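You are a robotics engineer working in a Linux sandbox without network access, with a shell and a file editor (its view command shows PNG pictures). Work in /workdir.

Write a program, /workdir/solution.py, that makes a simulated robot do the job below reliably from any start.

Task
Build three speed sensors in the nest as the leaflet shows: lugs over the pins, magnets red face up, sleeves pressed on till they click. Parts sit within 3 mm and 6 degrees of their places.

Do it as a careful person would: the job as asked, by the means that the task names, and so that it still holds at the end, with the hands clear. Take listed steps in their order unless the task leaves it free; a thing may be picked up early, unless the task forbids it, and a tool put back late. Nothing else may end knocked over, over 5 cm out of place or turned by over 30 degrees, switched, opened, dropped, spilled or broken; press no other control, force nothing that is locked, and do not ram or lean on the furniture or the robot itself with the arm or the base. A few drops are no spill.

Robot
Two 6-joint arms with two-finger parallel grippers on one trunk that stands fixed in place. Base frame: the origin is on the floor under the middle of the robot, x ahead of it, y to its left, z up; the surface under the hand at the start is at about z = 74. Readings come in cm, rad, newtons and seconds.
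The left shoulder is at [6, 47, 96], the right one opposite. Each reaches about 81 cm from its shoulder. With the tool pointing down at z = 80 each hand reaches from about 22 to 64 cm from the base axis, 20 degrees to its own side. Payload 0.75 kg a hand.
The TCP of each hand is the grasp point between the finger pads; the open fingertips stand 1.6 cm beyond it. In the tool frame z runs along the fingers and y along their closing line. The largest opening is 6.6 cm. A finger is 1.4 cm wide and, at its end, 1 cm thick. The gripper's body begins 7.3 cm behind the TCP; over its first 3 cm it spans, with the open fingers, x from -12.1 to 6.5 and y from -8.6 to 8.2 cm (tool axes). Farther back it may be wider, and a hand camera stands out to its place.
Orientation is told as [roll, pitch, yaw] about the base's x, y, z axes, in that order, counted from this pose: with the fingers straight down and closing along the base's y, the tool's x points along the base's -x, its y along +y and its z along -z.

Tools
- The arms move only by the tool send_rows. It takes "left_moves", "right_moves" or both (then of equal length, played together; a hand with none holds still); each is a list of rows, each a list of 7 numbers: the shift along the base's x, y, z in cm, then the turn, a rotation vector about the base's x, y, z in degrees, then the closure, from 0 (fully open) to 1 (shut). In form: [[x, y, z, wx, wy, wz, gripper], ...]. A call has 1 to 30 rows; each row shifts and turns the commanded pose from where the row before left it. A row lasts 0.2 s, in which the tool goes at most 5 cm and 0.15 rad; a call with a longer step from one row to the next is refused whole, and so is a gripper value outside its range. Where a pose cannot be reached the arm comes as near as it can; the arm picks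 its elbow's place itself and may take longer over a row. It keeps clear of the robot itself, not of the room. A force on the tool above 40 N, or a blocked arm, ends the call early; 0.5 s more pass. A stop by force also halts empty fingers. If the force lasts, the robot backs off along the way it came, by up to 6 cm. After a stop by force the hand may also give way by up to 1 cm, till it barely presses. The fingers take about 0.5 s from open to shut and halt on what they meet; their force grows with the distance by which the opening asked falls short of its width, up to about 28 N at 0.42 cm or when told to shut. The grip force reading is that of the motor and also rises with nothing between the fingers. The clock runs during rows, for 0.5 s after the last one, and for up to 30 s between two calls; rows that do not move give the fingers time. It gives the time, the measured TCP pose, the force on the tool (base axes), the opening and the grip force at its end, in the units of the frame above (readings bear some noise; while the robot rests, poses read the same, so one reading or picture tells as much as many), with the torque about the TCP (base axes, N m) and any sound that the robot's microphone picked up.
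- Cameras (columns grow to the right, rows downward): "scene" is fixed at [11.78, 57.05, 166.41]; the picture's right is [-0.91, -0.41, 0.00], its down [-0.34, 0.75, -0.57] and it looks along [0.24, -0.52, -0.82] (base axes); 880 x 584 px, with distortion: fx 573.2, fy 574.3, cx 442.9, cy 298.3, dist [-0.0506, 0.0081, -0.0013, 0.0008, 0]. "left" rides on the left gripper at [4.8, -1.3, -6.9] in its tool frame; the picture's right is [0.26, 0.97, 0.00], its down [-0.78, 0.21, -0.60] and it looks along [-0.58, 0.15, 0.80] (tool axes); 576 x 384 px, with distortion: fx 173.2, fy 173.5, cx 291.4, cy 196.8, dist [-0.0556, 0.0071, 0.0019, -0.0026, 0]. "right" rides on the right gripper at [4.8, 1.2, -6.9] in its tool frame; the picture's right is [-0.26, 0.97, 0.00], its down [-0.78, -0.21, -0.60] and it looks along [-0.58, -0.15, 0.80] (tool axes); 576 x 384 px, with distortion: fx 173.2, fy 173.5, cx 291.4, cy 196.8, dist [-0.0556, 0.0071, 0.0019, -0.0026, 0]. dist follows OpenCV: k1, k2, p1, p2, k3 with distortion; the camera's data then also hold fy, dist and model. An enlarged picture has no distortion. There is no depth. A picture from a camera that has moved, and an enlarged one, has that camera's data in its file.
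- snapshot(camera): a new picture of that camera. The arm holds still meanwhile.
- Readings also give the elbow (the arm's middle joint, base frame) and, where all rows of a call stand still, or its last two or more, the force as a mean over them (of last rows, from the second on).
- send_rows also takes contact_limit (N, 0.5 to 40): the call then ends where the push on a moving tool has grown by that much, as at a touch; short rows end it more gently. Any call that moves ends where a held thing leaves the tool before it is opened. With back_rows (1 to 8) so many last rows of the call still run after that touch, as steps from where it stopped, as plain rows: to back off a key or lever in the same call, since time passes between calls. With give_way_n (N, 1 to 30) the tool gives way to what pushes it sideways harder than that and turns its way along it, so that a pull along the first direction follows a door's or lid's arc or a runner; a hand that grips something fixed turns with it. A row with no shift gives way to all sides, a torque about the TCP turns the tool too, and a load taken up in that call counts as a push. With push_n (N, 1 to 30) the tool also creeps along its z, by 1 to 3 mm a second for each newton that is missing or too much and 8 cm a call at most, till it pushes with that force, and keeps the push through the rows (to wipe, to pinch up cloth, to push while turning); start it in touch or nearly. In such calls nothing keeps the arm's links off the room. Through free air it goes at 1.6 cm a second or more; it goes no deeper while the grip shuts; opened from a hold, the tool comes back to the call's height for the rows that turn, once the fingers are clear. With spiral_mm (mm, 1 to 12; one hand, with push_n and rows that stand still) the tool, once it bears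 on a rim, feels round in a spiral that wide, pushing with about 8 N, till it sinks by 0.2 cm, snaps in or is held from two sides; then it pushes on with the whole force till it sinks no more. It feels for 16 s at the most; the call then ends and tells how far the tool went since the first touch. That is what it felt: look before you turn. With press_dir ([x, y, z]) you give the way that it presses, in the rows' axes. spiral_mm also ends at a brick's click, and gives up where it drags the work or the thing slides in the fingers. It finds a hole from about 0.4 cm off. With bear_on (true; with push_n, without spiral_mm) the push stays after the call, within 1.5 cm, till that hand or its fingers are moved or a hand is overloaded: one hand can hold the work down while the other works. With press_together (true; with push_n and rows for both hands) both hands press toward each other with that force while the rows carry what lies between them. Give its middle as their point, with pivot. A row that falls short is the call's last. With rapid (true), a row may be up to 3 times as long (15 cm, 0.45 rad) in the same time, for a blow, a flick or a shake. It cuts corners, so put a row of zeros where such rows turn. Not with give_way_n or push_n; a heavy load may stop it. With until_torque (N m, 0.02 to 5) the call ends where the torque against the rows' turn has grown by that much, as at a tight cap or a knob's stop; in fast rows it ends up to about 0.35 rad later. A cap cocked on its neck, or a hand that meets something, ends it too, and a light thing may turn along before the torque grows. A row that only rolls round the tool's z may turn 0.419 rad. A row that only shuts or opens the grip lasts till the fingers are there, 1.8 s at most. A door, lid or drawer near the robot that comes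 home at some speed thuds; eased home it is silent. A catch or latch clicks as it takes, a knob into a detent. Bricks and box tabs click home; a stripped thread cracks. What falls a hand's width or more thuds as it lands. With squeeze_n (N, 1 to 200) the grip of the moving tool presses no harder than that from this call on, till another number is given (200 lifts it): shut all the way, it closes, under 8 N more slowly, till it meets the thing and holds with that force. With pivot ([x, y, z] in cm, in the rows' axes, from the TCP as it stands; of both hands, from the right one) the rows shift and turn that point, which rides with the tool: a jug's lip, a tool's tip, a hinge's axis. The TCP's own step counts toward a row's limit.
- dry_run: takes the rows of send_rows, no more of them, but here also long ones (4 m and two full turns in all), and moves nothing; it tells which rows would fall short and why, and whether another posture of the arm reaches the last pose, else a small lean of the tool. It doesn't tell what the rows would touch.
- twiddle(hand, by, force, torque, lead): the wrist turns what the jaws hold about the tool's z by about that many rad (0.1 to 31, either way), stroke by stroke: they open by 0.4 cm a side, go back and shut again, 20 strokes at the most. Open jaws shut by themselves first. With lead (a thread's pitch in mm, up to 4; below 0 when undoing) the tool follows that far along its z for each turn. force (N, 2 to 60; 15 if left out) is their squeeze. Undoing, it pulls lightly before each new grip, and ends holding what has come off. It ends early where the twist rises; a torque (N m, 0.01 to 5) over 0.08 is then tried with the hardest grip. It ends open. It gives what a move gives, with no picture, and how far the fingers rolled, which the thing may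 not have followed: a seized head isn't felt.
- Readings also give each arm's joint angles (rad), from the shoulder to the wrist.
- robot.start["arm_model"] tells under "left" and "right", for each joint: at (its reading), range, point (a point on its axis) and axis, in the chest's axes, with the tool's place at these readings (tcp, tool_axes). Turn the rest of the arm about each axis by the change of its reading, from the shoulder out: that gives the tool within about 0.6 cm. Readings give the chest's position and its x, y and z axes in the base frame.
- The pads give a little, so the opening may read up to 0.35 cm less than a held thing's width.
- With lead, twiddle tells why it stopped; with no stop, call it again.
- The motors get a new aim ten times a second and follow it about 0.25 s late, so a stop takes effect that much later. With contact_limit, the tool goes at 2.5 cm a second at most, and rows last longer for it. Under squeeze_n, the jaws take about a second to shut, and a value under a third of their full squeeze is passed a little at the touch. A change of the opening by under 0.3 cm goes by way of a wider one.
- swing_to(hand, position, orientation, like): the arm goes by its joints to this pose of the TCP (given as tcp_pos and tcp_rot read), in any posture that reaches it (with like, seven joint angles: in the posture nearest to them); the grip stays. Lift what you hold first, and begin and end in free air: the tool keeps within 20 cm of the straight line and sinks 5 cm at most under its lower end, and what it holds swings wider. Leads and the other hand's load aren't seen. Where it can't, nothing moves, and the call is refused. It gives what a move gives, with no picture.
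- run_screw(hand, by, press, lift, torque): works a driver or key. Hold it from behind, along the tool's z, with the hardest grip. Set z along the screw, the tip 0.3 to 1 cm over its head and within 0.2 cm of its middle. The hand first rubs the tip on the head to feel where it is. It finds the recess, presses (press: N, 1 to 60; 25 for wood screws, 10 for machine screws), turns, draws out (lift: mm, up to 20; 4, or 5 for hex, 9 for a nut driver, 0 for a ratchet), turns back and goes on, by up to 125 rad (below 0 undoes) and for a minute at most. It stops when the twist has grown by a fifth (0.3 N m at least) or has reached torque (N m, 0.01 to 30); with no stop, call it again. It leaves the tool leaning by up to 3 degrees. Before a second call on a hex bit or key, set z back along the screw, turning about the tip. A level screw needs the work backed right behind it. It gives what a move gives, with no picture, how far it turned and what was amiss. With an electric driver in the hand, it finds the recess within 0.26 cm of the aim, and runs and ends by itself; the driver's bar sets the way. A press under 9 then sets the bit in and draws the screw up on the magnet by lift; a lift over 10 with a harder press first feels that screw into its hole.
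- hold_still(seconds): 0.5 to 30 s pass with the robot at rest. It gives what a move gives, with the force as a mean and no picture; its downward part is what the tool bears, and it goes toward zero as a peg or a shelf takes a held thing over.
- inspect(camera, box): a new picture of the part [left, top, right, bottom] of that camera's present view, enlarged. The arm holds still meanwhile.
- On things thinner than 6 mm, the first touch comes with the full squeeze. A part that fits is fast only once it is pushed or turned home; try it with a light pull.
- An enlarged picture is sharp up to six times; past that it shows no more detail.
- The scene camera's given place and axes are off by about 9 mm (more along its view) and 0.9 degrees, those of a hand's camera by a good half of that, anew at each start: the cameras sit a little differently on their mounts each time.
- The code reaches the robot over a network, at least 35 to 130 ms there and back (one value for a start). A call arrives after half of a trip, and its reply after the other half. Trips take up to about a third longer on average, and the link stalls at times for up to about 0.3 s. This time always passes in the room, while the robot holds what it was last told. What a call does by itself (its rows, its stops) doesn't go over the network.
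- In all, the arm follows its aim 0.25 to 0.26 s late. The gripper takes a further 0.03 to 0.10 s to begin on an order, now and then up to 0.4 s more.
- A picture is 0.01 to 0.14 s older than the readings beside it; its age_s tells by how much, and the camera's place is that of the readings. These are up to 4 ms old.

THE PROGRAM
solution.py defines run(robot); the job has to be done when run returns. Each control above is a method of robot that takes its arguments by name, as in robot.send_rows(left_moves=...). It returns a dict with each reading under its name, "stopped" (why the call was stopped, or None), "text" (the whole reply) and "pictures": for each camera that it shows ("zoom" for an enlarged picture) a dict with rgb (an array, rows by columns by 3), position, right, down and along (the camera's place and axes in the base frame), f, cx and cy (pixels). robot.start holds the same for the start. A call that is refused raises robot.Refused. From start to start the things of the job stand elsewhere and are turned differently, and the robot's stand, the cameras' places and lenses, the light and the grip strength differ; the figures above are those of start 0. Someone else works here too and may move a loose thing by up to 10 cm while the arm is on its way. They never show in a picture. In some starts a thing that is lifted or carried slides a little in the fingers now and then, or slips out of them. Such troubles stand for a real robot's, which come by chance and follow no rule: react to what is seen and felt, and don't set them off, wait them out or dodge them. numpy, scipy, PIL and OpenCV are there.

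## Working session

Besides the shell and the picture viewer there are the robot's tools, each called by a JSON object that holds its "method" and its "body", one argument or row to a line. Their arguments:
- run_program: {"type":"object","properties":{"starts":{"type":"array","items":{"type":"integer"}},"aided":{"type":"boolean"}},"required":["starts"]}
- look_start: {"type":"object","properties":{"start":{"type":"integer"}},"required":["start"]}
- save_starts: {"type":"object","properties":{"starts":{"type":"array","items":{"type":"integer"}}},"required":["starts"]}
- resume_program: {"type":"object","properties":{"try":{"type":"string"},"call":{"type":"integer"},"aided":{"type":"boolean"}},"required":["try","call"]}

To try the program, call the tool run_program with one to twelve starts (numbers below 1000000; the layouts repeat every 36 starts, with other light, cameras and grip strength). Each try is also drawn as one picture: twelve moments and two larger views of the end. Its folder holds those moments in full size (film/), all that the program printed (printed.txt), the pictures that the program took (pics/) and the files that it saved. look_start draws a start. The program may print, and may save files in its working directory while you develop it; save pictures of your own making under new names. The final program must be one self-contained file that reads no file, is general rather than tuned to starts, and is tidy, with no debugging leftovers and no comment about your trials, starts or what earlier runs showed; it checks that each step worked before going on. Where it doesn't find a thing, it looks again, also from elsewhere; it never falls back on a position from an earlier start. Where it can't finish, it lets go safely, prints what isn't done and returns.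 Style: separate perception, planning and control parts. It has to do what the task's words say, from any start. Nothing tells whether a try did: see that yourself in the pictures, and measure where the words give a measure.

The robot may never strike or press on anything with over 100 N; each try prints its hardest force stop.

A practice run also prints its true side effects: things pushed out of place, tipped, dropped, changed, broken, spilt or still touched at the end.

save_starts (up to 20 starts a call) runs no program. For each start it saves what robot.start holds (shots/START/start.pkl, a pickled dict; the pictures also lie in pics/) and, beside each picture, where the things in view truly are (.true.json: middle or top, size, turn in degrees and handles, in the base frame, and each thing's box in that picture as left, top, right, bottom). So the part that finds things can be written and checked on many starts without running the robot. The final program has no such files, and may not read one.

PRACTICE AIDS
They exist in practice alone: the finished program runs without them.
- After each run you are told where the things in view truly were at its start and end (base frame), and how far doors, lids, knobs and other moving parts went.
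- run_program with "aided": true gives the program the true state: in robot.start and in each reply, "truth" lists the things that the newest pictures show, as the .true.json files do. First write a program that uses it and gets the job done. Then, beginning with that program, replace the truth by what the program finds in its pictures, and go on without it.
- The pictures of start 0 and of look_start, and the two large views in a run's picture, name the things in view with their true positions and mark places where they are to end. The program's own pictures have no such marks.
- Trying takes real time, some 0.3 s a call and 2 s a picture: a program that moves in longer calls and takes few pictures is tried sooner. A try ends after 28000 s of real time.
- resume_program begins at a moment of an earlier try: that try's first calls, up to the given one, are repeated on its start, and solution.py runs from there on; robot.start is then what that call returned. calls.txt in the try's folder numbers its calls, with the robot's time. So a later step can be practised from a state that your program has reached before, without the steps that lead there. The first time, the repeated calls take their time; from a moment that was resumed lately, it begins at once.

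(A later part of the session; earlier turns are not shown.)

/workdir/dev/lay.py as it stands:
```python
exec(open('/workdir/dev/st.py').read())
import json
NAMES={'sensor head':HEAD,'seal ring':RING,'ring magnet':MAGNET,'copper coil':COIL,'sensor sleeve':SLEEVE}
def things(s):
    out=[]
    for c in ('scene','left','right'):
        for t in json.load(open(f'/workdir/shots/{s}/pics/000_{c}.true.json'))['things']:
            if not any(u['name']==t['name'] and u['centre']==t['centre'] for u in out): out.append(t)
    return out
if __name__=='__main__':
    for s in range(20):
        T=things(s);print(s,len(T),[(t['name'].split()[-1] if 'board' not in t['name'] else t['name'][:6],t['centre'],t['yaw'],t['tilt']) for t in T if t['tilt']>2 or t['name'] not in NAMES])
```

```bash
cd /workdir && cat src/h_control.py
```

```text
# ======================================================================================
# CONTROL: one arm with its gripper and its camera
# ======================================================================================

class Setback(Exception):
    """A step went wrong in a way that calls for a new look and a new try."""


class Lost(Setback):
    """The part has left the fingers."""


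class Arm:
    """An arm, steered by its joints. Each joint sags below its aim and follows it only beyond a
    dead band, so the aim is kept that far in the lead. The robot takes only changes of the aim;
    where the aim itself lies is learnt from where the arm comes to rest."""
    FRICTION = np.array([[3, 6, 4.5, 3, 4, 4], [0, 8.8, 4.5, 1, 1, 0]]) / 1000     # unloaded, and per load
    SAG = np.array([0, 15, 6, 8.5, 6, 5]) / 1000
    STIFFNESS = np.array([43, 265, 227, 10, 37, 10.4]) * 100      # N cm per rad
    SQUEEZE, STEP = 25, 0.45

    def __init__(self, robot, side):
        self.robot, self.side, self.shoulder = robot, side, SHOULDERS[side]
        self.calibration = Calibration(self.shoulder)
        self.opening, self.grip, self.snapped = FULL_OPENING, None, False
        self.note(robot.start)
        self.aim, self.lead = self.slack_aim(self.q), np.zeros(6)
        self.lens = {key: value for key, value in robot.start["pictures"][side].items() if key != "rgb"}
        self.frame = np.array(robot.start["pictures"][side]["rgb"].shape[1::-1])
        self.mount = self.stated_mount = inv(forward(self.shoulder, self.q)) @ self.stated_pose(self.lens)
        self.gains = np.ones(3, np.float32)

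    def note(self, reply):
        axes = Rotation.from_euler("xyz", reply[self.side + "_tcp_rot"]).as_matrix() @ DOWN
        self.q = inverse(self.shoulder, pose(axes, reply[self.side + "_tcp_pos"]))
        self.width, self.reply = reply[self.side + "_width"], reply

    @property
    def tool(self):
        return self.calibration.tool(self.q)

    # ---- camera

    @staticmethod
    def stated_pose(picture):
        u, _, v = np.linalg.svd(np.array([picture[axis] for axis in ("right", "down", "along")]).T)
        return pose(u @ v, picture["position"])

    def enlarge(self, point, half):
        """An enlarged picture that shows `half` cm above and below a point in the tool's frame."""
        local = apply(inv(self.mount), point)
        slopes = local[:2] / max(local[2], 1)
        centre = slopes * (1 + self.lens["dist"][0] * min(slopes @ slopes, 3)) * self.lens["f"]
        size = np.clip(half / norm(local) * self.lens["f"] / self.frame[1], 1 / 12, 0.49) * self.frame
        centre = np.clip(centre + [self.lens["cx"], self.lens["cy"]], size, self.frame - size)
        box = [float(edge) for edge in (*(centre - size), *(centre + size))]
        picture = self.robot.inspect(camera=self.side, box=box)["pictures"]["zoom"]
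        self.q = inverse(self.shoulder, self.stated_pose(picture) @ inv(self.stated_mount))
        return dict(picture, rgb=picture["rgb"] * self.gains)

    def view(self, point, half):
        picture = self.enlarge(apply(inv(self.tool), point), half)
        view = View(picture, self.tool @ self.mount, finger_hulls(self.width, self.mount), point)
        view.q = self.q
        return view

    # ---- motion

    def play(self, aims):
        """Sends joint aims as rows. Raises a Setback if they are cut short."""
        for first in range(0, len(aims), 30):
            batch = np.vstack([self.aim, aims[first:first + 30]])
            poses = forward(self.shoulder, batch)
            rows = [[*step[:3], *step[3:] / DEG, 1 - self.opening / FULL_OPENING]
                    for step in difference(poses[1:], poses[:-1])]
            self.note(self.robot.send_rows(**{self.side + "_moves": np.array(rows).tolist()}, squeeze_n=self.SQUEEZE))
            stopped, text = self.reply["stopped"], self.reply["text"]
            self.aim = self.q if stopped else self.slack_aim(self.q) if "out of reach" in text else batch[-1]
            self.snapped |= "snap" in text or "click" in text
            if self.grip is not None and (self.width < 0.25 or "left the tool" in text):
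                self.grip = None
                raise Lost("the part has slipped out of the fingers")
            if stopped or "out of reach" in text:
                raise Setback(f"the {self.side} arm was stopped: {stopped or 'out of reach'}")

    def slack_aim(self, q):
        """The aim at which the motors just hold the arm at q."""
        return q - self.SAG * joint_loads(self.shoulder, q)

    def follow(self, path, pace):
        """Moves through free air along a dense path of joint readings, at most `pace` cm a row."""
        poses = forward(self.shoulder, path)
        steps = difference(poses[1:], poses[:-1])
        lengths = np.maximum(np.linalg.norm(steps[:, :3], axis=1), 36 * np.linalg.norm(steps[:, 3:], axis=1))
        along = np.r_[0, np.cumsum(lengths + 1e-9)]
        speeds = np.ones(int(along[-1] / pace) + 3)
        speeds[[0, -1]], speeds[-2] = 0.35, 0.7
        start, aims, lead = self.q, [], self.aim - self.slack_aim(self.q)
        for mark in np.cumsum(speeds) / speeds.sum() * along[-1]:
            q = np.array([np.interp(mark, along, column) for column in path.T])
            band = self.FRICTION[0] + self.FRICTION[1] * np.abs(joint_loads(self.shoulder, q))
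            lead = np.clip(lead + 8 * (q - start), -band, band)
            aims, start = aims + [self.slack_aim(q) + lead], q
        self.play(self.eased(aims + aims[-1:]))
        self.aim = self.aim + 0.5 * np.clip(self.q - path[-1], -0.04, 0.04)
        self.lead = self.aim - self.q

    def eased(self, aims):
        """Aims, with more of them put in wherever a row would be too long."""
        rows = [self.aim]
        for aim in aims:
            step = difference(*forward(self.shoulder, np.array([aim, rows[-1]])))
            rows += list(np.linspace(rows[-1], aim, int(max(norm(step[:3]) / 4.2, norm(step[3:]) / 0.125)) + 2)[1:])
        return np.array(rows[1:])

    def travel(self, path):
        """Follows a planned route of true joint angles."""
        readings = path - self.calibration.errors(path - self.calibration.offsets)
        goal = self.calibration.joints(forward(self.shoulder, path[-1]))
        share = np.linspace(0, 1, len(path))[:, None]
        readings += (1 - share) * (self.q - readings[0]) + share * (goal - readings[-1])
        self.follow(readings, 3.0 if self.grip is None else 2.2)

    def glide(self, *goals):
        """Moves the tool in straight lines from pose to pose."""
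        poses = np.array([nudged(start, share * difference(goal, start))
                          for start, goal in zip((self.tool, *goals), goals) for share in np.linspace(0, 1, 12)[1:]])
        self.follow(np.vstack([self.q, self.calibration.joints(poses)]), 1.2)

    def offset(self, goal, point):
        """The place of a point that rides with the tool, counted from where it is in a tool pose."""
        return apply(self.tool, point) - apply(goal, point)

    def descent(self, q, point, nod):
        """Joint rates that take a point down by 1 cm, and those that shift it with the elbow at rest.
        The arm only runs true while all its pitch joints turn; for that the tool may have to `nod`."""
        slopes = self.calibration.slopes(q, point)
        others, down = np.linalg.pinv(slopes * [1, 1, 0, 1, 1, 1]), np.r_[-UP, 0, 0, 0]
        bend = np.linalg.lstsq(slopes, down, 1e-3)[0][2]
        if nod:
            bend = max(bend, 0.008 / np.sin(max(q[2] + ARM_BEND - np.pi / 2, 0.3) / 2))
        return others @ (down - bend * slopes[:, 2]) + bend * np.eye(6)[2], others[:, :3]

    def sink(self, drop, miss, point):
        """One step down that also takes out some of a sideways miss, if one is given. No joint turns
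        back through its dead band but the waist, which gets a kick and is then left slack."""
        waist, outward = self.q[0], direction(self.q[0])
        rates, shifts = self.descent(self.q, point, miss.any())
        way = drop * rates - shifts @ (miss * [1, 1, 0] - 0.45 * (miss @ outward) * outward)
        need = way[0] * (abs(way[0]) > 0.0006)
        aims = self.aim + np.outer([0.7, 1], way * (way * rates > 0))
        aims[:, 0] = waist + np.array([np.sign(need) * self.FRICTION[0, 0] + 1.6 * need, need])
        self.play(self.eased(aims))
        self.aim[0] += 0.4 * (self.q[0] - waist - need)

    def lower(self, goal, point=FINGERTIP, clear=0.0, patience=1.0):
        """Sinks to a tool pose, or till it lags by `patience`; tells how far short of it the hand is.
        It steers `point` while that is more than `clear` above its goal, and then leaves it to be guided."""
        lag, offset = 0.0, self.offset(goal, point)
        for _ in range(30):
            if offset[2] < 0.1 or lag > patience:
                break
            drop = offset[2] / np.ceil(offset[2] / min(self.STEP, 1.2 * patience))
            self.sink(drop, np.clip(offset, -0.3, 0.3) * (offset[2] > clear), point)
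            height, offset = offset[2], self.offset(goal, point)
            lag = max(lag + drop - (height - offset[2]), 0)
            if lag < 0.08:
                self.lead = self.aim - self.q
        return offset[2]

    def line_up(self, goal, tolerance, point=FINGERTIP):
        """Comes down to a tool pose from straight above, anew if it ends beside it; tells how far off it is."""
        q, run_up = self.calibration.joints(goal), 4 * self.STEP
        nod = self.calibration.slopes(q, point)[3:] @ self.descent(q, point, True)[0]
        far, near = (turned(goal, -height * nod, apply(goal, point)) for height in (2 * run_up, run_up))
        for _ in range(4):
            top = max(self.offset(goal, point)[2], 2 * run_up)
            self.glide(*(shifted(T, height * UP) for T, height in ((far, top), (far, 2 * run_up), (near, run_up))))
            short = self.lower(goal, point)
            miss = norm(self.offset(goal, point)[:2]) if short < 0.3 else short
            if miss < tolerance:
                break
        return miss

    def bear(self, force):
        """Lets the fingertips push straight down with a force (N)."""
        aim = self.q + self.lead - force * self.calibration.slopes(self.q, FINGERTIP)[2] / self.STIFFNESS
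        self.play(self.eased(np.linspace(self.aim, aim, int(np.abs(aim - self.aim).max() / 0.015) + 2)[1:]))

    def wiggle(self, twist):
        """Works the hand to and fro about the vertical through its fingertips."""
        turn = twist * np.linalg.pinv(self.calibration.slopes(self.q, FINGERTIP), 1e-3)[:, 5]
        self.play(self.eased(self.aim + np.outer((1, 0, -1, 0) * 2, turn)))

    def pull_free(self):
        """Draws a held part up a little, and twists it loose from whatever it is wedged on."""
        self.glide(shifted(self.tool, 0.4 * UP))
        self.wiggle(7 * DEG)

    def ease_in(self, goal, mouth, point, is_square=lambda: True):
        """Lowers a held part, whose guide begins `mouth` above its goal. Where it catches it is
        wiggled under a light push, unless it has missed the guide or no longer sits square."""
        for _ in range(4):
            short = self.lower(shifted(goal, -0.15 * UP), point, mouth, 0.33) - 0.15
            if short < 0.1 or norm(self.offset(goal, point)[:2]) > (0.12 if short > mouth - 0.3 else 0.45):
                return
            self.bear(3.2)
            self.wiggle(4 * DEG)
            if not is_square() or self.offset(goal, point)[2] > short - 0.15:
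                return

    def push_till_snap(self, limit):
        """Pushes down harder and harder, till there is a snap or the force (N) is at its limit."""
        for force in np.arange(4, limit + 1, 4):
            if not self.snapped:
                self.bear(force)

    # ---- gripper

    def open(self, opening):
        self.grip = None
        if abs(opening - self.opening) > 0.05:
            self.opening = min(opening, FULL_OPENING)
            self.play(np.array([self.aim] * 2))

    def close(self):
        self.opening = 0.0
        self.play(np.array([self.aim] * 3))
```

```bash
cd /workdir && cat src/g_planning.py
```

```text
# ======================================================================================
# PLANNING: room to move, viewpoints, routes and grasps
# ======================================================================================

SAFE_HEIGHT = TABLE + 7.6       # above every part, also one that has not been seen
STEEP = 79 * DEG                # the farthest that a hand leans


class Terrain:
    """The height of everything on the bench, widened by several margins."""
    CELL, CORNER, SHAPE = 0.2, np.array([-10.0, -80.0]), (560, 800)
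    MARGINS = (0.0, 0.2, 0.6, 1.0, 1.6, 3.0)
    BARE = ((0, 0.05), (1, 0.15), (2, 0.45))    # for tips, fingers and body: margin's index, room below
    TIGHT = ((1, 0.05), (2, 0.3), (3, 0.8))
    EASY = ((2, 0.05), (3, 0.5), (4, 1.8))
    WIDE = ((4, 1.0), (4, 1.0), (5, 2.0))

    def __init__(self, things):
        x = self.CORNER[0] + self.CELL * np.arange(self.SHAPE[0], dtype=np.float32)[:, None]
        heights = (np.full(self.SHAPE, TABLE) + 11 * (x < 14)).astype(np.float32)       # with the robot's stand
        for shoulder in SHOULDERS.values():
            cv2.circle(heights, [int(k) for k in self.cells(shoulder)[::-1]], round(9 / self.CELL), 102, -1)
        for thing in things:
            points = apply(thing.T, thing.solid.surface)
            np.maximum.at(heights, self.cells(points), points[:, 2].astype(np.float32))
        self.layers = [heights]
        if not any(thing.solid is LEAFLET for thing in things):     # keep off wherever it may stand
            heights = np.maximum(heights, TABLE + np.clip(2 * (x - 54), 0, 27)).astype(np.float32)
        for step in np.diff(self.MARGINS):
            heights = cv2.dilate(heights, disc(round(step / self.CELL)))
            self.layers.append(heights)

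    def cells(self, points):
        return tuple(np.clip(((points[..., k] - self.CORNER[k]) / self.CELL + 0.5).astype(np.int32),
                             0, self.SHAPE[k] - 1) for k in (0, 1))

    def height(self, points, margin=0):
        return self.layers[margin][self.cells(points)]

    def room(self, tools, opening, needs, floor=TABLE, load=None):
        """By how much the hand, and a load of points, could sink at each of the tool poses."""
        groups = list(zip(hand_points(round(opening, 1)), needs))
        room = np.full(len(tools), np.inf)
        for points, (margin, below) in groups + ([] if load is None else [(load, needs[0])]):
            places = apply(tools, points)
            room = np.minimum(room, (places[..., 2] - np.maximum(self.height(places, margin), floor)).min(1) - below)
        return room

    def floors(self, place):
        """The heights on which a part near a place may stand, lowest first."""
        near = self.height(place + np.c_[(*grid(*[np.arange(-2, 2.1, 0.4)] * 2, [0.0]),)])
        levels, counts = np.unique(near.round(1), return_counts=True)
        return [float(level) for level in levels[counts >= min(8, counts.max())]]

    def gap(self, thing):
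        """How far a part seems to float above what it stands on."""
        points = apply(thing.T, thing.solid.surface)
        return np.percentile(points[:, 2] - self.height(points), 0.3)

    def settled(self, thing):
        """A part's pose, with the small error in its height taken out."""
        return shifted(thing.T, -np.clip(self.gap(thing), -0.3, 0.3) * UP)


def viewpoints(arm, terrain, point, distances):
    """Tool poses from which an arm's camera has a free view of a point: poses, joints, sight lines, costs."""
    turn, lean, aside, distance = grid(np.arange(-100, 101, 20) * DEG, np.arange(-20, 51, 10) * DEG,
                                       (-0.45, 0, 0.45), distances)
    R = tool_axes(heading(point - arm.shoulder) + turn, lean)
    rays = (R @ unit(np.c_[np.full(len(R), -0.16), aside, np.ones(len(R))])[..., None])[..., 0]
    tools = pose(R, point - rays * distance[:, None] - R @ arm.mount[:3, 3])
    q = inverse(arm.shoulder, tools)
    way = point - rays[:, None] * np.arange(5.0, 20)[:, None]
    good = (joint_room(q) > 0.03) & (rays[:, 2] < -0.6) & (terrain.height(way) < way[..., 2] - 2).all(1)
    good[good] = terrain.room(tools[good], FULL_OPENING, terrain.WIDE, SAFE_HEIGHT) > 0
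    costs = 0.4 * np.abs(aside) + 2 * (distance / distances[0] - 1) + 0.2 * np.abs(q - arm.q).max(1)
    return tools[good], q[good], rays[good], costs[good]


def best_viewpoint(arm, terrain, point, distance, slant, others=()):
    """A viewpoint about `slant` off the vertical that differs from other views, and its cost."""
    tools, _, rays, costs = viewpoints(arm, terrain, point, distance * np.array([1, 1.15, 1.35, 1.6]))
    if not len(tools):
        return None, np.inf
    costs = costs + 1.5 * np.abs(np.arccos(-rays[:, 2]) - slant)
    for view in others:
        costs += 4 * np.maximum(0.7 - np.arccos(np.clip(rays @ unit(point - view.eye), -1, 1)), 0)
    return tools[costs.argmin()], costs.min()


def novel_viewpoint(arm, terrain, point, earlier):
    """The viewpoint whose joint angles differ most from the earlier ones."""
    tools, q, rays, _ = viewpoints(arm, terrain, point, (23, 27, 32))
    gaps = np.linalg.norm((q[:, None] - np.array(earlier)) * [2, 2, 2, 1, 1.5, 0.6], axis=2).min(1)
    return tools[(gaps - 10 * (rays[:, 2] > -0.76)).argmax()]


def joint_line(corners):
    """Joint angles all along straight lines from corner to corner."""
    legs = [np.linspace(a, b, int(np.abs(b - a).max() / 0.025) + 2)[1:] for a, b in zip(corners, corners[1:])]
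    return np.vstack([corners[0], *legs])


def route(arm, terrain, goal, load=None):
    """Joint angles along the way to a tool pose, higher and closer to the robot where need be."""
    ends, best = (arm.tool, goal), (-np.inf, None)
    for rise, draw in ((0, 0), (2, 0), (4, 0), (4, 5), (8, 3), (8, 10), (14, 8), (14, 16), (22, 14)):
        vias = []
        for T in ends:
            outward = unit((T[:3, 3] - arm.shoulder) * [1, 1, 0])
            spare = np.clip((T[:3, 3] - arm.shoulder) @ outward - 36, 0, draw)
            vias.append(shifted(T, rise * UP - spare * outward))
        corners = inverse(arm.shoulder, np.array([ends[0], *vias, ends[1]]))
        corners[1:3] = np.clip(corners[1:3], JOINT_LOW, JOINT_HIGH) if rise else corners[[0, 3]]
        path = joint_line(corners)
        room = terrain.room(forward(arm.shoulder, path), arm.width, terrain.WIDE, SAFE_HEIGHT - 0.8, load)
        shortfall = room.min() - min(room[0], room[-1], 0)
        if shortfall > -0.15:
            return path
        best = max(best, (shortfall, path), key=lambda pair: pair[0])
    return best[1]


def hover_over(tool, opening, load=None):
    """A tool pose raised till the hand and its load are clear of all parts."""
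    points = np.vstack([*hand_points(round(opening, 1)), *([] if load is None else [load])])
    return shifted(tool, max(SAFE_HEIGHT + 1.2 - apply(tool, points)[:, 2].min(), 0) * UP)


def peek(arm, terrain, tool, point, load=None):
    """A tool pose moved level till the camera sees a point past the fingers."""
    ahead = unit(-tool[:3, 0] * [1, 1, 0])
    for _ in range(8):
        sight = apply(inv(tool), point) - arm.mount[:3, 3]
        further = shifted(tool, ahead)
        if np.arctan2(-sight[0], sight[2]) < 17 * DEG or joint_room(inverse(arm.shoulder, further)) < 0 \
                or terrain.room(further[None], arm.width, terrain.EASY, load=load)[0] < 0:
            break
        tool = further
    return tool


def work_costs(arm, terrain, tools, opening, lean=STEEP):
    """How awkward each tool pose is for fine work; infinite where it is out of reach or obstructed."""
    rows = np.flatnonzero((tools[:, 2, 2] < -np.cos(lean)) & (np.abs(tools[:, 2, 1]) < 0.6))
    q = inverse(arm.shoulder, tools[rows])
    rows, q = rows[joint_room(q) > 0], q[joint_room(q) > 0]
    costs = np.full(len(tools), np.inf)
    costs[rows] = 2.5 * ramp(q[:, 2], 0.95, 0.5) + ramp(q[:, 4], 0.5, 0.22) \
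        + 2 * np.arccos(np.clip(-tools[rows, 2, 2], -1, 1)) ** 2 + 4 * np.abs(tools[rows, 2, 1]) \
        + 0.1 * np.abs(q[:, 5]) + 0.1 * np.abs(q[:, 3]) + 0.5 * np.maximum(tools[rows, 2, 0], 0)
    costs[rows[joint_room(inverse(arm.shoulder, shifted(tools[rows], 7 * UP))) < -0.05]] = np.inf
    rows = np.flatnonzero(np.isfinite(costs))
    for needs, penalty in ((terrain.BARE, np.inf), (terrain.TIGHT, 5.0), (terrain.EASY, 1.5)):
        cramped = terrain.room(tools[rows], opening, needs) < 0
        costs[rows[cramped]] += penalty
        rows = rows[~cramped]
    return costs


def best_press(arms, terrain, point, opening, axis):
    """The arm and the tool pose that best bring the fingertips down on the face of a part,
    one of them on its high side if its axis is tilted."""
    turn, lean = grid(np.arange(24) * 15 * DEG, np.arange(0, 41, 5) * DEG)
    R, corner = tool_axes(turn, lean), FINGERTIP + 0.5 * np.minimum(lean / 0.1, 1)[:, None] * EX
    tools = pose(R, point - (R @ corner[..., None])[..., 0])
    awry = np.abs(R[:, :, 1] @ np.cross(axis, UP))
    costs = np.array([work_costs(arm, terrain, tools, opening) + 2 * lean + 30 * awry for arm in arms])
    side, best = np.unravel_index(costs.argmin(), costs.shape)
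    return arms[side], tools[best]


SPINS = pose(spin(2, np.arange(24) * 15 * DEG))
GRIP_ROOM = 1.2     # the fingers open this much wider than what they are to hold


@functools.cache
def grasps(kind):
    """Tool poses in a part's frame (spins x sorts), and for each sort the diameter held and a cost.

    All spins of a sort are equally good for a round part; for others each spin is a sort of its own.
    """
    pitch, hold = grid(np.arange(-180, 180, 7.5) * DEG, np.arange(len(kind.holds)))
    height, diameter, cost = np.array(kind.holds)[hold].T
    R = tool_axes(0 * pitch, pitch)
    pad = FINGERTIP + np.c_[0.26 * np.sin(2 * pitch), 0 * pitch, -0.35 * np.sin(pitch) ** 4]
    on_axis = (height - 0.1 * np.cos(pitch) ** 3)[:, None] * UP
    tools = SPINS[:, None] @ pose(R, on_axis - (R @ pad[..., None])[..., 0])
    if kind.round:
        return tools, diameter, cost
    tools, diameter, cost = tools.reshape(-1, 4, 4), np.tile(diameter, len(SPINS)), np.tile(cost, len(SPINS))
    free = [kind.solid.distance(apply(T, np.vstack(hand_points(round(d + 0.3, 1))[:2]))).min() > 0.1
            for T, d in zip(tools, diameter)]
    return tools[None, free], diameter[free], cost[free]


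def squared(kind, T, across):
    """The pose of a round part, turned about its own axis so that its y is nearest to `across`."""
    if not kind.round:
        return T
    return T @ pose(spin(2, heading(across @ T[:3, :3]) - np.pi / 2))


def grasp_costs(arm, terrain, kind, T, lean=STEEP):
    """The cost of each grasp (spins x sorts) on a part at pose T."""
    tools, diameters, _ = grasps(kind)
    costs = np.empty(tools.shape[:2])
    for diameter in set(diameters):
        sorts = diameters == diameter
        costs[:, sorts] = work_costs(arm, terrain, (T @ tools[:, sorts]).reshape(-1, 4, 4),
                                     diameter + GRIP_ROOM, lean).reshape(len(tools), -1)
    return costs


def flipped(kind, T):
    return T @ pose(spin(0, np.pi), 2 * kind.solid.middle[2] * UP)


def seats(kind, station):
    seat = station @ pose(None, kind.seat * UP)
    return [seat, flipped(kind, seat)] if kind.reversible else [seat]


def rests(part, spots):
    """Poses in which a part can be put down on the way, each with a cost."""
    kind, turns = part.kind, SPINS[::2, :3, :3]
    if kind.round:
        ways = [(np.eye(3), 0), (spin(0, np.pi), 0.5), *((R @ spin(1, np.pi / 2), 2) for R in turns)]
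    else:
        lying = rot(between([0.288, np.copysign(0.913, part.T[2, 1]), -0.287], UP))     # on flange, lug and pole
        ways = [(R, 0) for R in turns] + [(R @ lying, 2) for R in turns if part.T[2, 2] < 0.8]
    return [(kind.solid.resting(R, spot, TABLE), 4 + cost + risk) for spot, cost in spots for R, risk in ways]


@dataclass
class Grasp:
    cost: float
    arm: object
    tool: np.ndarray        # in the part's frame
    diameter: float


class Journey:
    """The cheapest ways for a part into its seat, by way of rests on the table if they are given.

    stops: the poses that it may be taken to; onward: for each, the cost from there to the seat.
    """

    def __init__(self, arms, terrain, kind, station, stopovers=()):
        self.arms, self.terrain, self.kind = arms, terrain, kind
        ends = seats(kind, station)
        self.stops, self.ends = np.array(ends + [T for T, _ in stopovers]), len(ends)
        extra = np.array([0.0] * len(ends) + [cost for _, cost in stopovers])
        self.leans = np.where(extra > 0, STEEP, 56 * DEG)
        tables = np.array([[grasp_costs(arm, terrain, kind, T, lean).min(0) for T, lean in zip(self.stops, self.leans)]
                           for arm in arms])
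        self.onward = np.where(extra > 0, np.inf, 0)
        for _ in range(3):
            self.in_hand = (tables + self.onward[:, None]).min(1) + grasps(kind)[2]
            self.onward = np.where(extra > 0, extra + (tables + self.in_hand[:, None]).min((0, 2)), 0)

    def best_grasp(self, terrain, T, near=None):
        """The best grasp on a part at T, or the best one that is much like the grasp `near`."""
        tools, diameters, _ = grasps(self.kind)
        square = squared(self.kind, T, np.cross(UP, T[:3, 2]) + 1e-6 * EY)
        tools, options = inv(T) @ square @ tools, []
        for arm, in_hand in zip(self.arms, self.in_hand):
            if near is None or near.arm is arm:
                costs = grasp_costs(arm, terrain, self.kind, square) + in_hand
                if near is not None:
                    costs += np.linalg.norm((tools - near.tool)[..., :3, :3], axis=(2, 3))
                best = np.unravel_index(costs.argmin(), costs.shape)
                options.append(Grasp(costs[best], arm, tools[best], diameters[best[1]]))
        return min(options, key=lambda grasp: grasp.cost)

    def best_stop(self, arm, held, opening, to_seat=True):
        """Where to take a part that sits at `held` in the tool's frame: its pose there, and whether
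        that is its seat; None if there is no such place."""
        grasp = inv(squared(self.kind, held, EY))
        turns = SPINS if self.kind.round else SPINS[:1]
        tools = (self.stops[:, None] @ turns @ grasp).reshape(-1, 4, 4)
        costs = work_costs(arm, self.terrain, shifted(tools, 0.2 * UP), opening, np.repeat(self.leans, len(turns)))
        costs += np.repeat(self.onward, len(turns))
        costs[:0 if to_seat else self.ends * len(turns)] = np.inf
        best = costs.argmin()
        return (tools[best] @ held, best // len(turns) < self.ends) if np.isfinite(costs[best]) else None
```

```bash
cd /workdir && cat src/d_models.py && cat dev/hooks.py && cat dev/ed.py
```

```text
# ======================================================================================
# MODELS: the parts, the fixtures and the hand
# ======================================================================================

TABLE = 74.0
NEST_TOP = TABLE + 2.5
POCKETS = (-7.5, 0.0, 7.5)      # along the nest's y
FULL_OPENING = 6.6


def head_solid():
    """Origin under the flange, pole along z, lug along -x."""
    lug = (-2.345, 0)
    creases = [teardrop(1.495, 0.79, 2.345, z) for z in (0, 0.9)]
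    creases += [arc(r, z, 14, lug) for r in (0.328, 0.475) for z in (0, 0.9)]
    creases += [arc(0.941, 0.9, 24), arc(0.941, 2.16, 24), arc(0.297, 2.31, 10), arc(0.197, 5.0, 8)]
    creases += [rectangle(0.646, 0.845, 0.15, z, 0.25) for z in (-1.5, 0)]
    creases += [line([x, y, -1.5], [x, y, 0], 8) for x in (-0.606, 0.606) for y in (-0.805, 0.805)]
    bodies = [tube(1.495 - 0.705 * k, 0, 0.9, centre=(-2.345 * k, 0)) for k in np.linspace(0, 1, 5)]
    bodies += [tube(0.941, 0, 2.16), tube(0.79, 0, 2.31), tube(0.297, 0, 4.9), block(0.646, 0.845, -1.5, 0, 0.15)]
    walls = [(1.495, 0, 0.9, 0), (0.79, 0, 0.9, -2.345), (0.941, 0.9, 2.16, 0), (0.297, 2.31, 4.8, 0)]
    marks = {"dark": [arc(1.25, 0, 8), arc(1.25, 0.9, 8), arc(1.495, 0.45, 6, (0, 0), -1.8, 1.8),
                      arc(0.941, 1.6, 8), arc(0.6, 2.31, 4), rectangle(0.646, 0.845, 0.3, -0.8, 1)],
             "brass": [arc(0.4, z, 6, lug) for z in (0, 0.9)]}
    return Solid(creases, bodies, walls, marks)


def ring_solid():
    creases = [arc(r, z, 40) for r in (0.985, 1.278) for z in (0, 0.8)] + [arc(1.356, z, 48) for z in (0.1, 0.7)]
    return Solid(creases, [tube(1.356, 0.1, 0.7, 0.985), tube(1.278, 0, 0.8, 0.985)], [(1.356, 0.1, 0.7, 0)],
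                 {"green": [arc(1.12, z, 12) for z in (0, 0.8)]})


def magnet_solid():
    """The red face is on top."""
    creases = [arc(0.333, z, 20) for z in (0, 0.705, 0.8)] + [arc(0.85, z, 40) for z in (0.033, 0.705)]
    creases += [arc(0.817, z, 40) for z in (0, 0.8)]
    return Solid(creases, [tube(0.85, 0.033, 0.767, 0.333), tube(0.817, 0, 0.8, 0.333)], [(0.85, 0.033, 0.767, 0)],
                 {"red": [arc(0.6, 0.8, 12)], "dark": [arc(0.85, 0.35, 8), arc(0.6, 0, 12)]})


def coil_solid():
    creases = [arc(0.335, z, 20) for z in (0, 0.16, 1.44, 1.6)] + [arc(0.785, z, 40) for z in (0.16, 1.44)]
    creases += [arc(0.85, z, 40) for z in (0.04, 0.16, 1.44, 1.56)]
    bodies = [tube(0.85, 0.04, 0.16, 0.335), tube(0.85, 1.44, 1.56, 0.335), tube(0.785, 0, 1.6, 0.335)]
    marks = {"copper": [arc(0.785, z, 10) for z in (0.5, 1.1)], "pale": [arc(0.6, z, 8) for z in (0, 1.6)]}
    return Solid(creases, bodies, [(0.785, 0.16, 1.44, 0)], marks)


def sleeve_solid():
    """Origin in the open end."""
    creases = [arc(1.232, z, 48) for z in (0, 0.54, 3.41)] + [arc(1.103, 3.56, 48), arc(0.99, 0, 40)]
    return Solid(creases, [tube(1.232, 0, 3.41, 0.99), tube(1.103, 3.36, 3.56)], [(1.232, 0, 3.41, 0)])


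def nest_solid():
    """Origin in the mouth of the middle pocket; the pins lie along -x."""
    middle, tabs = (-0.8, 0), [(-0.8, -12.9), (-0.8, 12.9)]
    creases = [rectangle(5.0, 11.25, 0.6, 0, 0.45, middle), rectangle(5.48, 11.7, 0.8, -1.55, 0.9, middle)]
    for y in POCKETS:
        creases += [rectangle(0.84, 1.04, 0.3, 0, 0.2, (0, y)), rectangle(0.69, 0.89, 0.2, -0.18, 0.25, (0, y)),
                    arc(0.2, 0.76, 8, (-2.3, y))]
    creases += [arc(0.42, 0.07, 10, (x - 0.8, y)) for x in (-4, 4) for y in (-10.2, 10.2)]
    creases += [rectangle(1.2, 1.0, 0.1, -2.2, 0.7, tab) for tab in tabs]
    bodies = [block(5, 11.25, -2.5, 0, 0.6, middle), block(5.48, 11.7, -2.5, -1.55, 0.8, middle)]
    bodies += [block(1.2, 1.0, -2.5, -2.1, 0, tab) for tab in tabs] + [tube(0.55, -2.5, -1.7, 0, tab) for tab in tabs]
    bodies += [tube(0.2, 0, 0.76, 0, (-2.3, y)) for y in POCKETS]
    pocket_floors = [[x, y + d, -0.1] for y in POCKETS for x in (-0.2, 0.2) for d in (-0.3, 0.3)]
    return Solid(creases, bodies, marks={"dark": [pocket_floors]}, skin=0.22)


def board_solid(depth, studs, rail=False):
    """A kit board with rows of three studs (x, radius), and maybe a rail with pockets."""
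    rows = (-5.5, 0, 5.5)
    creases = [rectangle(depth / 2, 9, 0.8, 0.8, 0.7)]
    creases += [arc(r, 1.2, int(6 + 10 * r), (x, y)) for x, r in studs for y in rows]
    bodies = [block(depth / 2, 9, 0, 0.8, 0.8)] + [tube(r, 0, 1.2, 0, (x, y)) for x, r in studs for y in rows]
    if rail:
        creases += [rectangle(2.5, 8.5, 0.5, 2.5, 0.7, (5, 0))]
        creases += [rectangle(0.75, 0.95, 0.2, 2.5, 0.4, (5, y)) for y in rows]
        bodies += [block(2.5, 8.5, 0, 2.5, 0.5, (5, 0))]
    return Solid(creases, bodies, marks={"pale": [[[x, y, 0.8] for x in (-7, -2) for y in (-8, -3, 3, 8)]]}, skin=0.1)


def leaflet_solid():
    """Origin in the middle of its foot; it leans back along x."""
    top = np.array([14.0, 0, 26.3])
    creases = [line(-21 * EY + end, 21 * EY + end, 40) for end in (0 * top, top)]
    creases += [line(y * EY, y * EY + top, 24) for y in (-21, 21)]
    steps = np.linspace(0, 1, 21)[1:]
    bodies = [block(0.6, 21, 0, k * top[2], 0, (k * top[0] - 0.6, 0)) for k in steps]
    bodies += [block(3, 21, 0, 0.5, 0, (16.4, 0))]
    marks = {"pale": [line(-20.2 * EY + k * top, 20.2 * EY + k * top, 28) for k in (0.03, 0.15, 0.35)],
             "blue": [line([x, -23, 0], [x, 23, 0], 30) for x in (-0.8, -2.5)]
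             + [line([0, y, 0], [8, y, 0], 8) for y in (-24, -22, 22, 24)]}
    return Solid(creases, bodies, marks=marks, skin=1.0)


@dataclass(eq=False)
class Kind:
    """A kind of part. Heights are along its axis, or along the head's for `seat` and `mouth`."""
    name: str
    solid: Solid
    seat: float         # where its origin ends
    mouth: float        # where its origin is when it first meets what guides it
    holds: tuple        # where it can be gripped: (height, diameter, cost)
    face: tuple         # where it can be pressed: (height, opening of the fingers)
    round: bool = True
    reversible: bool = False


HEAD = Kind("head", head_solid(), 0.0, 1.5, ((1.6, 1.88, 0.0), (3.5, 0.6, 2.0), (4.2, 0.6, 2.5)), (0.9, 2.3), round=False)
RING = Kind("ring", ring_solid(), 0.9, 2.31, ((0.4, 2.71, 0.0),), (0.8, 2.15), reversible=True)
MAGNET = Kind("magnet", magnet_solid(), 2.31, 5.0, ((0.4, 1.7, 0.0),), (0.8, 1.0))
COIL = Kind("coil", coil_solid(), 3.11, 5.0, ((0.8, 1.64, 0.0),), (1.6, 1.0), reversible=True)
SLEEVE = Kind("sleeve", sleeve_solid(), 1.7, 4.71, ((1.7, 2.46, 0.0), (2.6, 2.46, 0.2)), (3.56, 0.3))
KINDS = (HEAD, RING, MAGNET, COIL, SLEEVE)      # in the leaflet's order
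NEST, LEAFLET = nest_solid(), leaflet_solid()
BOARDS = (board_solid(16, [(-4.5, 0.22)], rail=True), board_solid(18, [(-6, 0.85), (0, 0.22), (6, 0.85)]))

FINGERTIP = np.array([0.32, 0, 1.56])       # midway between the tips' edges, in the tool's frame


def finger_section(opening, depth):
    """The span in x and in y of the finger on the +y side, `depth` behind its tip."""
    inner = opening / 2 + 0.099 * depth
    return (-0.18 - 0.359 * depth, 0.82 + 0.194 * depth), (inner, inner + 0.17 + 0.348 * depth)


def finger_corners(opening, depth):
    xs, ys = finger_section(opening, depth)
    return np.array([[x, y, FINGERTIP[2] - depth] for x in xs for y in ys])


def fingers_solid(opening):
    """The edges of both fingers that the hand's own camera sees."""
    tip, back = finger_corners(opening, 0), finger_corners(opening, 4)
    window = [[x, opening / 2 + 0.099 * depth, FINGERTIP[2] - depth]
              for x, depth in ((0.2, 1.8), (0.592, 3.8), (-0.524, 3.8))]
    edges = np.vstack([line(tip[0], tip[2], 14), line(tip[2], back[2], 14), line(tip[0], back[0], 20),
                       line(tip[3], back[3], 20), line(window[0], window[1], 8), line(window[0], window[2], 8)])
    return Solid([edges, edges * [1, -1, 1, 1, -1, 1]], [tube(0.1, 0.5, 0.6)], skin=1.0)


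def finger_hulls(opening, mount):
    """The fingers as convex hulls in the frame of a camera at `mount`."""
    tip, back = finger_corners(opening, 0), finger_corners(opening, 8.5)
    hulls = []
    for side in (1, -1):
        planes = ConvexHull(apply(inv(mount), np.vstack([tip, back]) * [1, side, 1])).equations
        hulls.append(np.unique(np.c_[planes[:, :3], 0.05 - planes[:, 3]].round(4), axis=0))
    return hulls


def box_points(xs, ys, z, step):
    """Points round the rim of a level rectangle."""
    x, y = grid(*(np.linspace(a, b, int(np.ceil((b - a) / step)) + 1) for a, b in (xs, ys)))
    rim = np.isin(x, xs) | np.isin(y, ys)
    return np.c_[x, y, np.full(len(x), z)][rim]


@functools.lru_cache(maxsize=64)
def hand_points(opening):
    """Points on the fingertips, on the rest of the fingers and on the hand's body."""
    def fingers(depths, step):
        one = np.vstack([box_points(*finger_section(opening, d), FINGERTIP[2] - d, step) for d in depths])
        return np.vstack([one, one * [1, -1, 1]])

    blocks = [((-3.5, 3.5), (-8.6, 8.6), (-7.3, -10.5)), ((-1, 1), (-6, 6), (-7.3,)),
              ((3.5, 6.5), (-2.5, 2.5), (-6.0, -9.0)), ((-12.1, -5.5), (-2.5, 2.5), (-8.5, -13.5)),
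              ((-4, 4), (-4, 4), (-14, -19, -24))]
    body = np.vstack([box_points(xs, ys, z, 1.8 if z > -9 else 3.5) for xs, ys, zs in blocks for z in zs])
    return fingers((0, 0.45, 0.9), 0.55), fingers((1.6, 2.6, 3.8, 5.2, 6.8), 1.4), body


# ---------------- development hooks ----------------
import pickle,sys,time,traceback,os
np.set_printoptions(precision=2,suppress=True,linewidth=200)
class Dev:
    calls=0;clock=0;pics=0;views=[];fits=[];steps=[];log=None;truth=None;job=None
def say(*a):
    print(f'[{Dev.calls} {Dev.clock:.0f}s]',*a,file=Dev.log,flush=True)
class Spy:
    def __init__(s,robot): s.r=robot;s.start=robot.start;s.Refused=robot.Refused
    def __getattr__(s,name):
        def call(**kw):
            r=getattr(s.r,name)(**kw);Dev.calls+=1;Dev.clock=r.get('clock',Dev.clock);Dev.pics+=len(r['pictures'])
            if r.get('truth'): Dev.truth=r['truth']
            if name!='inspect':
                Dev.steps.append((Dev.calls,kw,{k:v for k,v in r.items() if k not in('pictures','text','truth')}))
                extra=[l for l in r['text'].split('\n') if any(w in l.lower() for w in('sound','click','thud','hear','short'))]
                if r['stopped'] or extra: say('   !!',r['stopped'],extra)
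            return r
        return call
def short(T,solid=None):
    p=T[:3,3] if solid is None else apply(T,solid.middle)
    return f'{p} tilt {angle(T[:3,2],UP)/DEG:.1f} yaw {heading(T[:3,0])/DEG:.0f}'
def hook(owner,name,after=None,before=None):
    f=owner[name] if isinstance(owner,dict) else getattr(owner,name)
    def g(*a,**k):
        if before: before(*a,**k)
        r=f(*a,**k)
        if after: after(r,*a,**k)
        return r
    if isinstance(owner,dict): owner[name]=g
    else: setattr(owner,name,g)
def _view(v,arm,point,half):
    v.n=Dev.pics;Dev.views.append(dict(n=v.n,call=Dev.calls,side=arm.side,T=v.T,f=v.f,c=v.centre,fingers=v.fingers,target=point,gains=arm.gains,mount=arm.mount,width=arm.width,by=sys._getframe(2).f_code.co_name))
def _name(solid): return next((k.name for k in KINDS if k.solid.creases is solid.creases),'nest' if solid is NEST else 'other')
def _fit(tag,views,solid,fit,T0=None):
    Dev.fits.append(dict(tag=tag,views=[v.n for v in views],solid=_name(solid),bodies=solid.bodies,T=fit.T,T0=T0,edges=fit.edges,colour=fit.colour,count=fit.count,call=Dev.calls))
    d='' if T0 is None else f'moved {apply(fit.T,solid.middle)-apply(T0,solid.middle)} {difference(fit.T,T0)[3:]/DEG}'
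    say(f'  #{len(Dev.fits)-1} {tag} {_name(solid)} e{fit.edges:.2f} c{fit.colour:.2f} n{fit.count}',short(fit.T,solid) if T0 is None else d)
G=globals()
hook(Arm,'view',_view)
hook(G,'identify',lambda r,views,place,*a:_fit('identify',views,r[1].solid,r[0]) if r[1] else say('  identify nothing',place))
hook(G,'track',lambda r,views,thing,*a:_fit(sys._getframe(2).f_code.co_name,views,thing.solid,r,thing.T))
hook(G,'fit_held',lambda r,view,kind,tool,held:_fit('held',[view],kind.solid,r,tool@held))
hook(G,'fit_mount',lambda r,p,o,m:say('mount',None if r is None else difference(r,m)*[1,1,1,57,57,57]))
hook(G,'fit_nest',lambda r,v,g,rad:r is None and say('nest missed',v.n))
hook(G,'fit_leaflet',lambda r,v:say('leaflet',None if r is None else short(r)))
hook(Mosaic,'boards',lambda r,*a:say('boards',[short(b.T) for b in r]))
hook(Scout,'calibrate',lambda r,s:say('nest',short(s.bench.nest.T),[(a.calibration.offsets*1e3).round() for a in s.arms]))
hook(Journey,'best_stop',lambda r,j,arm,held,o,**k:say('  stop',r and (short(r[0]),bool(r[1]))))
def _rt(a,v): o=direction(a.q[0]);return (10*np.array([v@o,v@np.cross(UP,o)])).round(1)
def _lower(r,a,g,point=FINGERTIP,clear=0,patience=1):
    say(f'  {"lowered" if clear else "lined"}: left {r:.2f} rt {_rt(a,a.offset(g,point))} turn {(difference(a.tool,g)[3:]/DEG).round(1)} Fz {a.reply[a.side+"_wrist_force"][2]}',*Dev.trace);Dev.trace=[]
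hook(Arm,'lower',_lower)
Dev.trace=[]
hook(Arm,'sink',None,lambda a,d,m,p:Dev.trace.append(_rt(a,m) if m.any() else f'z{apply(a.tool,p)[2]:.2f}'))
hook(Arm,'close',lambda r,a:say('  closed',a.width,a.reply[a.side+'_finger_force']))
hook(Arm,'bear',lambda r,a,F,*x,**k:F>0 and say('  bear',round(F),apply(a.tool,FINGERTIP),a.reply[a.side+'_wrist_force']))
hook(G,'fit_top',lambda r,v,head,stack:_fit('top',[v],stack[-1].solid,r,head@pose(None,stack[-1].seat*UP)))
hook(Scout,'gauge',lambda r,s,i:say('  gauge',i,r and round(r[1],2)))
def _grasp(r,j,terrain,T,near=None):
    if sys._getframe(2).f_code.co_name=='pick':
        W=T@r.tool;say(f'  grasp {r.arm.side} cost {r.cost:.1f} d {r.diameter} lean {np.arcsin(-W[2,0])/DEG:.0f} az {heading(W[:3,1])/DEG-90:.0f} q {inverse(r.arm.shoulder,W)}')
hook(Journey,'best_grasp',_grasp)
hook(Job,'move',None,lambda j,part,index,jo:say('MOVE',part.kind.name,short(part.T,part.solid),'to',index,'stops',len(jo.stops)))
def _state(job):
    kind=job.bench.next_kind()
    if job.unchecked or not kind: return
    robots=[a.robot for a in job.arms]
    for a in job.arms: a.robot=None
    pickle.dump(dict(arms=[{k:(v.__dict__ if k=='calibration' else v) for k,v in a.__dict__.items()} for a in job.arms],active=job.scout.active and job.scout.active.side,
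        nest=job.bench.nest.T,leaflet=job.bench.leaflet and job.bench.leaflet.T,boards=[(BOARDS.index(b.solid),b.T) for b in job.bench.boards],loose=[(KINDS.index(t.kind),t.T) for t in job.bench.loose],
        built=[[KINDS.index(k) for k in b] for b in job.bench.built],table=job.bench.table,last=job.last_seen,snapped=job.snapped),open(f'state{Dev.calls}.pkl','wb'))
    for a,r in zip(job.arms,robots): a.robot=r
    say('STATE',kind.name)
hook(Job,'advance',None,_state)
def _setback(*a,**k):
    Dev.bad+=1
    if Dev.bad>Dev.limit: raise GiveUp('dev limit')
Dev.bad=0;Dev.limit=8
hook(Job,'attempt',lambda r,j,step,*a:r or step.__name__=='park' or _setback())
def restore(job,path):
    S=pickle.load(open(path,'rb'));b=job.bench
    for a,d in zip(job.arms,S['arms']):
        a.calibration.__dict__.update(d['calibration']);a.__dict__.update({k:v for k,v in d.items() if k not in('robot','calibration')})
        if a.side==S['active']: job.scout.active=a
    b.nest=Thing(NEST,S['nest']);b.leaflet=None if S['leaflet'] is None else Thing(LEAFLET,S['leaflet']);b.boards=[Thing(BOARDS[i],T) for i,T in S['boards']]
    b.loose=[Thing(KINDS[i].solid,T,KINDS[i]) for i,T in S['loose']];b.built=[[KINDS[i] for i in k] for k in S['built']];b.table=S['table'];job.last_seen=S['last'];job.snapped=S.get('snapped',set())
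_print=print
def print(*a,**k):
    _print(*a,**k)
    if 'file' not in k: say('>>',*a)
_run=run
def run(robot):
    Dev.log=open('log.txt','w');t0=time.process_time()
    if RESUME:
        Dev.calls=RESUME[1];Job.prepare=lambda j:restore(j,f'/workdir/runs/{RESUME[0]}/state{RESUME[1]}.pkl')
        if 'left' not in robot.start['pictures']:
            st=pickle.load(open('/workdir/shots/0/start.pkl','rb'));robot.start.update({k:v for k,v in st.items() if k not in robot.start or k=='pictures'})
    try: _run(Spy(robot))
    except Exception: say(traceback.format_exc());_print(traceback.format_exc()[-600:])
    say('END cpu',round(time.process_time()-t0));pickle.dump((Dev.views,Dev.fits,Dev.steps),open('log.pkl','wb'))
def sub(p,*pairs):
    p='/workdir/'+p;s=open(p).read()
    for a,b in pairs:
        assert s.count(a)==1,(p,a,s.count(a));s=s.replace(a,b)
    open(p,'w').write(s)
def span(p,a,b,new):
    p='/workdir/'+p;s=open(p).read();assert s.count(a)==1,(a,s.count(a));i=s.index(a);j=s.index(b,i) if b else len(s);open(p,'w').write(s[:i]+new+s[j:])
```

```bash
cd /workdir && cat dev/q3.py dev/q4.py dev/st.py dev/q2.py; cat mk.py; cat lg
```

```text
src=open('/workdir/dev/lay.py').read().split("if __name__")[0];exec(src)
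import os
import sys
arms=state('022_start0',sorted(int(f[5:-4]) for f in os.listdir('/workdir/runs/022_start0') if f.startswith('state'))[0]).arms
def layout(s,rng=None,jit=0):
    T=things(s);b=Bench();bd=[t for t in T if 'board' in t['name']][0];x,y,_=bd['centre'];head=bd['name'].startswith('head')
    nx=min((41.3,46.3,51.3),key=lambda v:abs(v-x-1.8));ny=min((2,-3,-8),key=lambda v:abs(v-(y-27.5 if head else y+27.5)))
    b.nest=Thing(NEST,pose(None,[nx,ny,NEST_TOP]));b.leaflet=Thing(LEAFLET,pose(None,[nx+20,ny+3,TABLE]))
    b.boards=[Thing(BOARDS[0],pose(None,[nx-1.8,ny+27.5,TABLE])),Thing(BOARDS[1],pose(None,[nx-1.8,ny-27.5,TABLE]))]
    b.boards[0 if head else 1].T=pose(spin(2,(bd['yaw']+90)*DEG),[x,y,TABLE]);plates=Terrain(b.plates()+[b.leaflet])
    for t in T:
        k=NAMES.get(t['name'])
        if k and t['tilt']<3:
            for _ in range(50):
                c=np.array(t['centre'])+(rng.uniform(-jit,jit,3)*[1,1,0] if jit else 0)
                R=spin(2,(t['yaw']+90)*DEG);th=Thing(k.solid,pose(R,c-R@k.solid.middle),k)
                if not jit: break
                P=apply(th.T,k.solid.surface);h=plates.height(P,1)
                if np.ptp(h)<.05 and all(norm((o.middle-c)[:2])>3.2 for o in b.loose): th.T=shifted(th.T,(h.max()-P[:,2].min())*UP);break
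            else: continue
            b.loose.append(th)
    return b
import os
if __name__=='__main__':
    rng=np.random.default_rng(0);N=bad=0
    for s in range(20):
        b=layout(s,rng,float(sys.argv[1]));out=[]
        allp=list(b.loose)
        for ki,k in enumerate(KINDS):
            b.loose=[t for t in allp if KINDS.index(t.kind)>=ki]
            for p in b.parts(k):
                b.built=[list(KINDS[:ki+(i>0)]) for i in (1,0,1)];ter=b.terrain(p);T=ter.settled(p)
                c=min(grasp_costs(a,ter,k,T).min() for a in arms);N+=1
                if c>4.5:
                    b.built=[[],[],[]];ter=b.terrain(p);c0=min(grasp_costs(a,ter,k,T).min() for a in arms);bad+=c>99
                    out.append(f'{k.name} {(p.middle-b.nest.T[:3,3])[:2].round(1)} {c:.1f}/{c0:.1f}')
        print(s,b.nest.T[:2,3],*out,sep=' | ')
    print(N,bad)
exec(open('/workdir/dev/q2.py').read())
def show(job,part,index):
    b=job.bench;t=time.time();J=job.detour(part,index);T=part.T;ter=b.terrain(part);T=ter.settled(part)
    for step in range(4):
        g=J.best_grasp(ter,T)
        if not np.isfinite(g.cost): print('   no grasp');break
        W=T@g.tool;held=inv(g.tool);S,seat=J.best_stop(g.arm,held,g.diameter+GRIP_ROOM);V=S@g.tool
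        print(f'   {g.arm.side} {g.cost:.1f} d{g.diameter} z{apply(g.tool,FINGERTIP)[2]:.1f} lean {np.arcsin(-W[2,0])/DEG:.0f} roll {np.arcsin(W[2,1])/DEG:.0f} q{inverse(g.arm.shoulder,W).round(1)} -> {S[:3,3].round(0)} tilt {angle(S[:3,2],UP)/DEG:.0f} lean {np.arcsin(-V[2,0])/DEG:.0f} roll {np.arcsin(V[2,1])/DEG:.0f} q{inverse(g.arm.shoulder,V).round(1)}',seat)
        if seat: break
        T=S
    print('   t',round(time.time()-t))
if __name__=='__main__':
  for run,n,i in (('022_start4',270,1),('022_start12',562,2),('022_start2',479,2),('022_start15',753,0)):
    job=fixed(run,n);b=job.bench;kind=b.next_kind();print(run)
    for part in b.parts(kind): show(job,part,i)
exec(open('/workdir/dev/core.py').read())
class FakeArm:
    def __init__(s,d): s.__dict__.update(d);c=Calibration(s.shoulder);c.__dict__.update(d['calibration']);s.calibration=c
    tool=property(lambda s:s.calibration.tool(s.q))
def state(run,n):
    S=pickle.load(open(f'/workdir/runs/{run}/state{n}.pkl','rb'));job=Job.__new__(Job);job.arms=[FakeArm(d) for d in S['arms']];b=job.bench=Bench()
    b.nest=Thing(NEST,S['nest']);b.leaflet=None if S['leaflet'] is None else Thing(LEAFLET,S['leaflet']);b.boards=[Thing(BOARDS[i],T) for i,T in S['boards']]
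    b.loose=[Thing(KINDS[i].solid,T,KINDS[i]) for i,T in S['loose']];b.built=[[KINDS[i] for i in k] for k in S['built']];b.table=S['table'];return job
exec(open('/workdir/dev/st.py').read())
def fixed(run,n):
    """state with the part that was dropped from the list put back"""
    job=state(run,n);b=job.bench;kind=b.next_kind()
    if kind in b.lacking():
        F=[f for f in pickle.load(open(f'/workdir/runs/{run}/log.pkl','rb'))[1] if f['tag']=='identify' and f['call']>n and f['solid']==kind.name]
        b.add(Thing(kind.solid,righted(kind,F[0]['T']),kind))
    return job
#!/usr/bin/env python3
"""mk.py final | dev [try call] [extra.py]"""
import glob,sys
s=''.join(open(f).read() for f in sorted(glob.glob('/workdir/src/*.py')))
a=sys.argv[1:]
if a[0]!='final':
    extra=[x for x in a[1:] if x.endswith('.py')];a=[x for x in a if x not in extra]
    s+=f'\nRESUME={(a[1],int(a[2])) if len(a)>2 else None}\n'+open('/workdir/dev/hooks.py').read()+''.join(open(x).read() for x in extra)
compile(s,'solution.py','exec');open('/workdir/solution.py','w').write(s)
#!/bin/bash
# lg run from to : compact log by call numbers
awk -v a=$2 -v b=$3 '{n=substr($1,2)+0; if(n>=a&&n<=b)print}' runs/$1/log.txt | grep -v "${4:-recheck\|STATE}" | sed 's/  */ /g;s/\[ /[/g;s/ \]/]/g;s/^\[\([0-9]*\) [0-9]*s\]/\1/' | cut -c1-${5:-200}
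```

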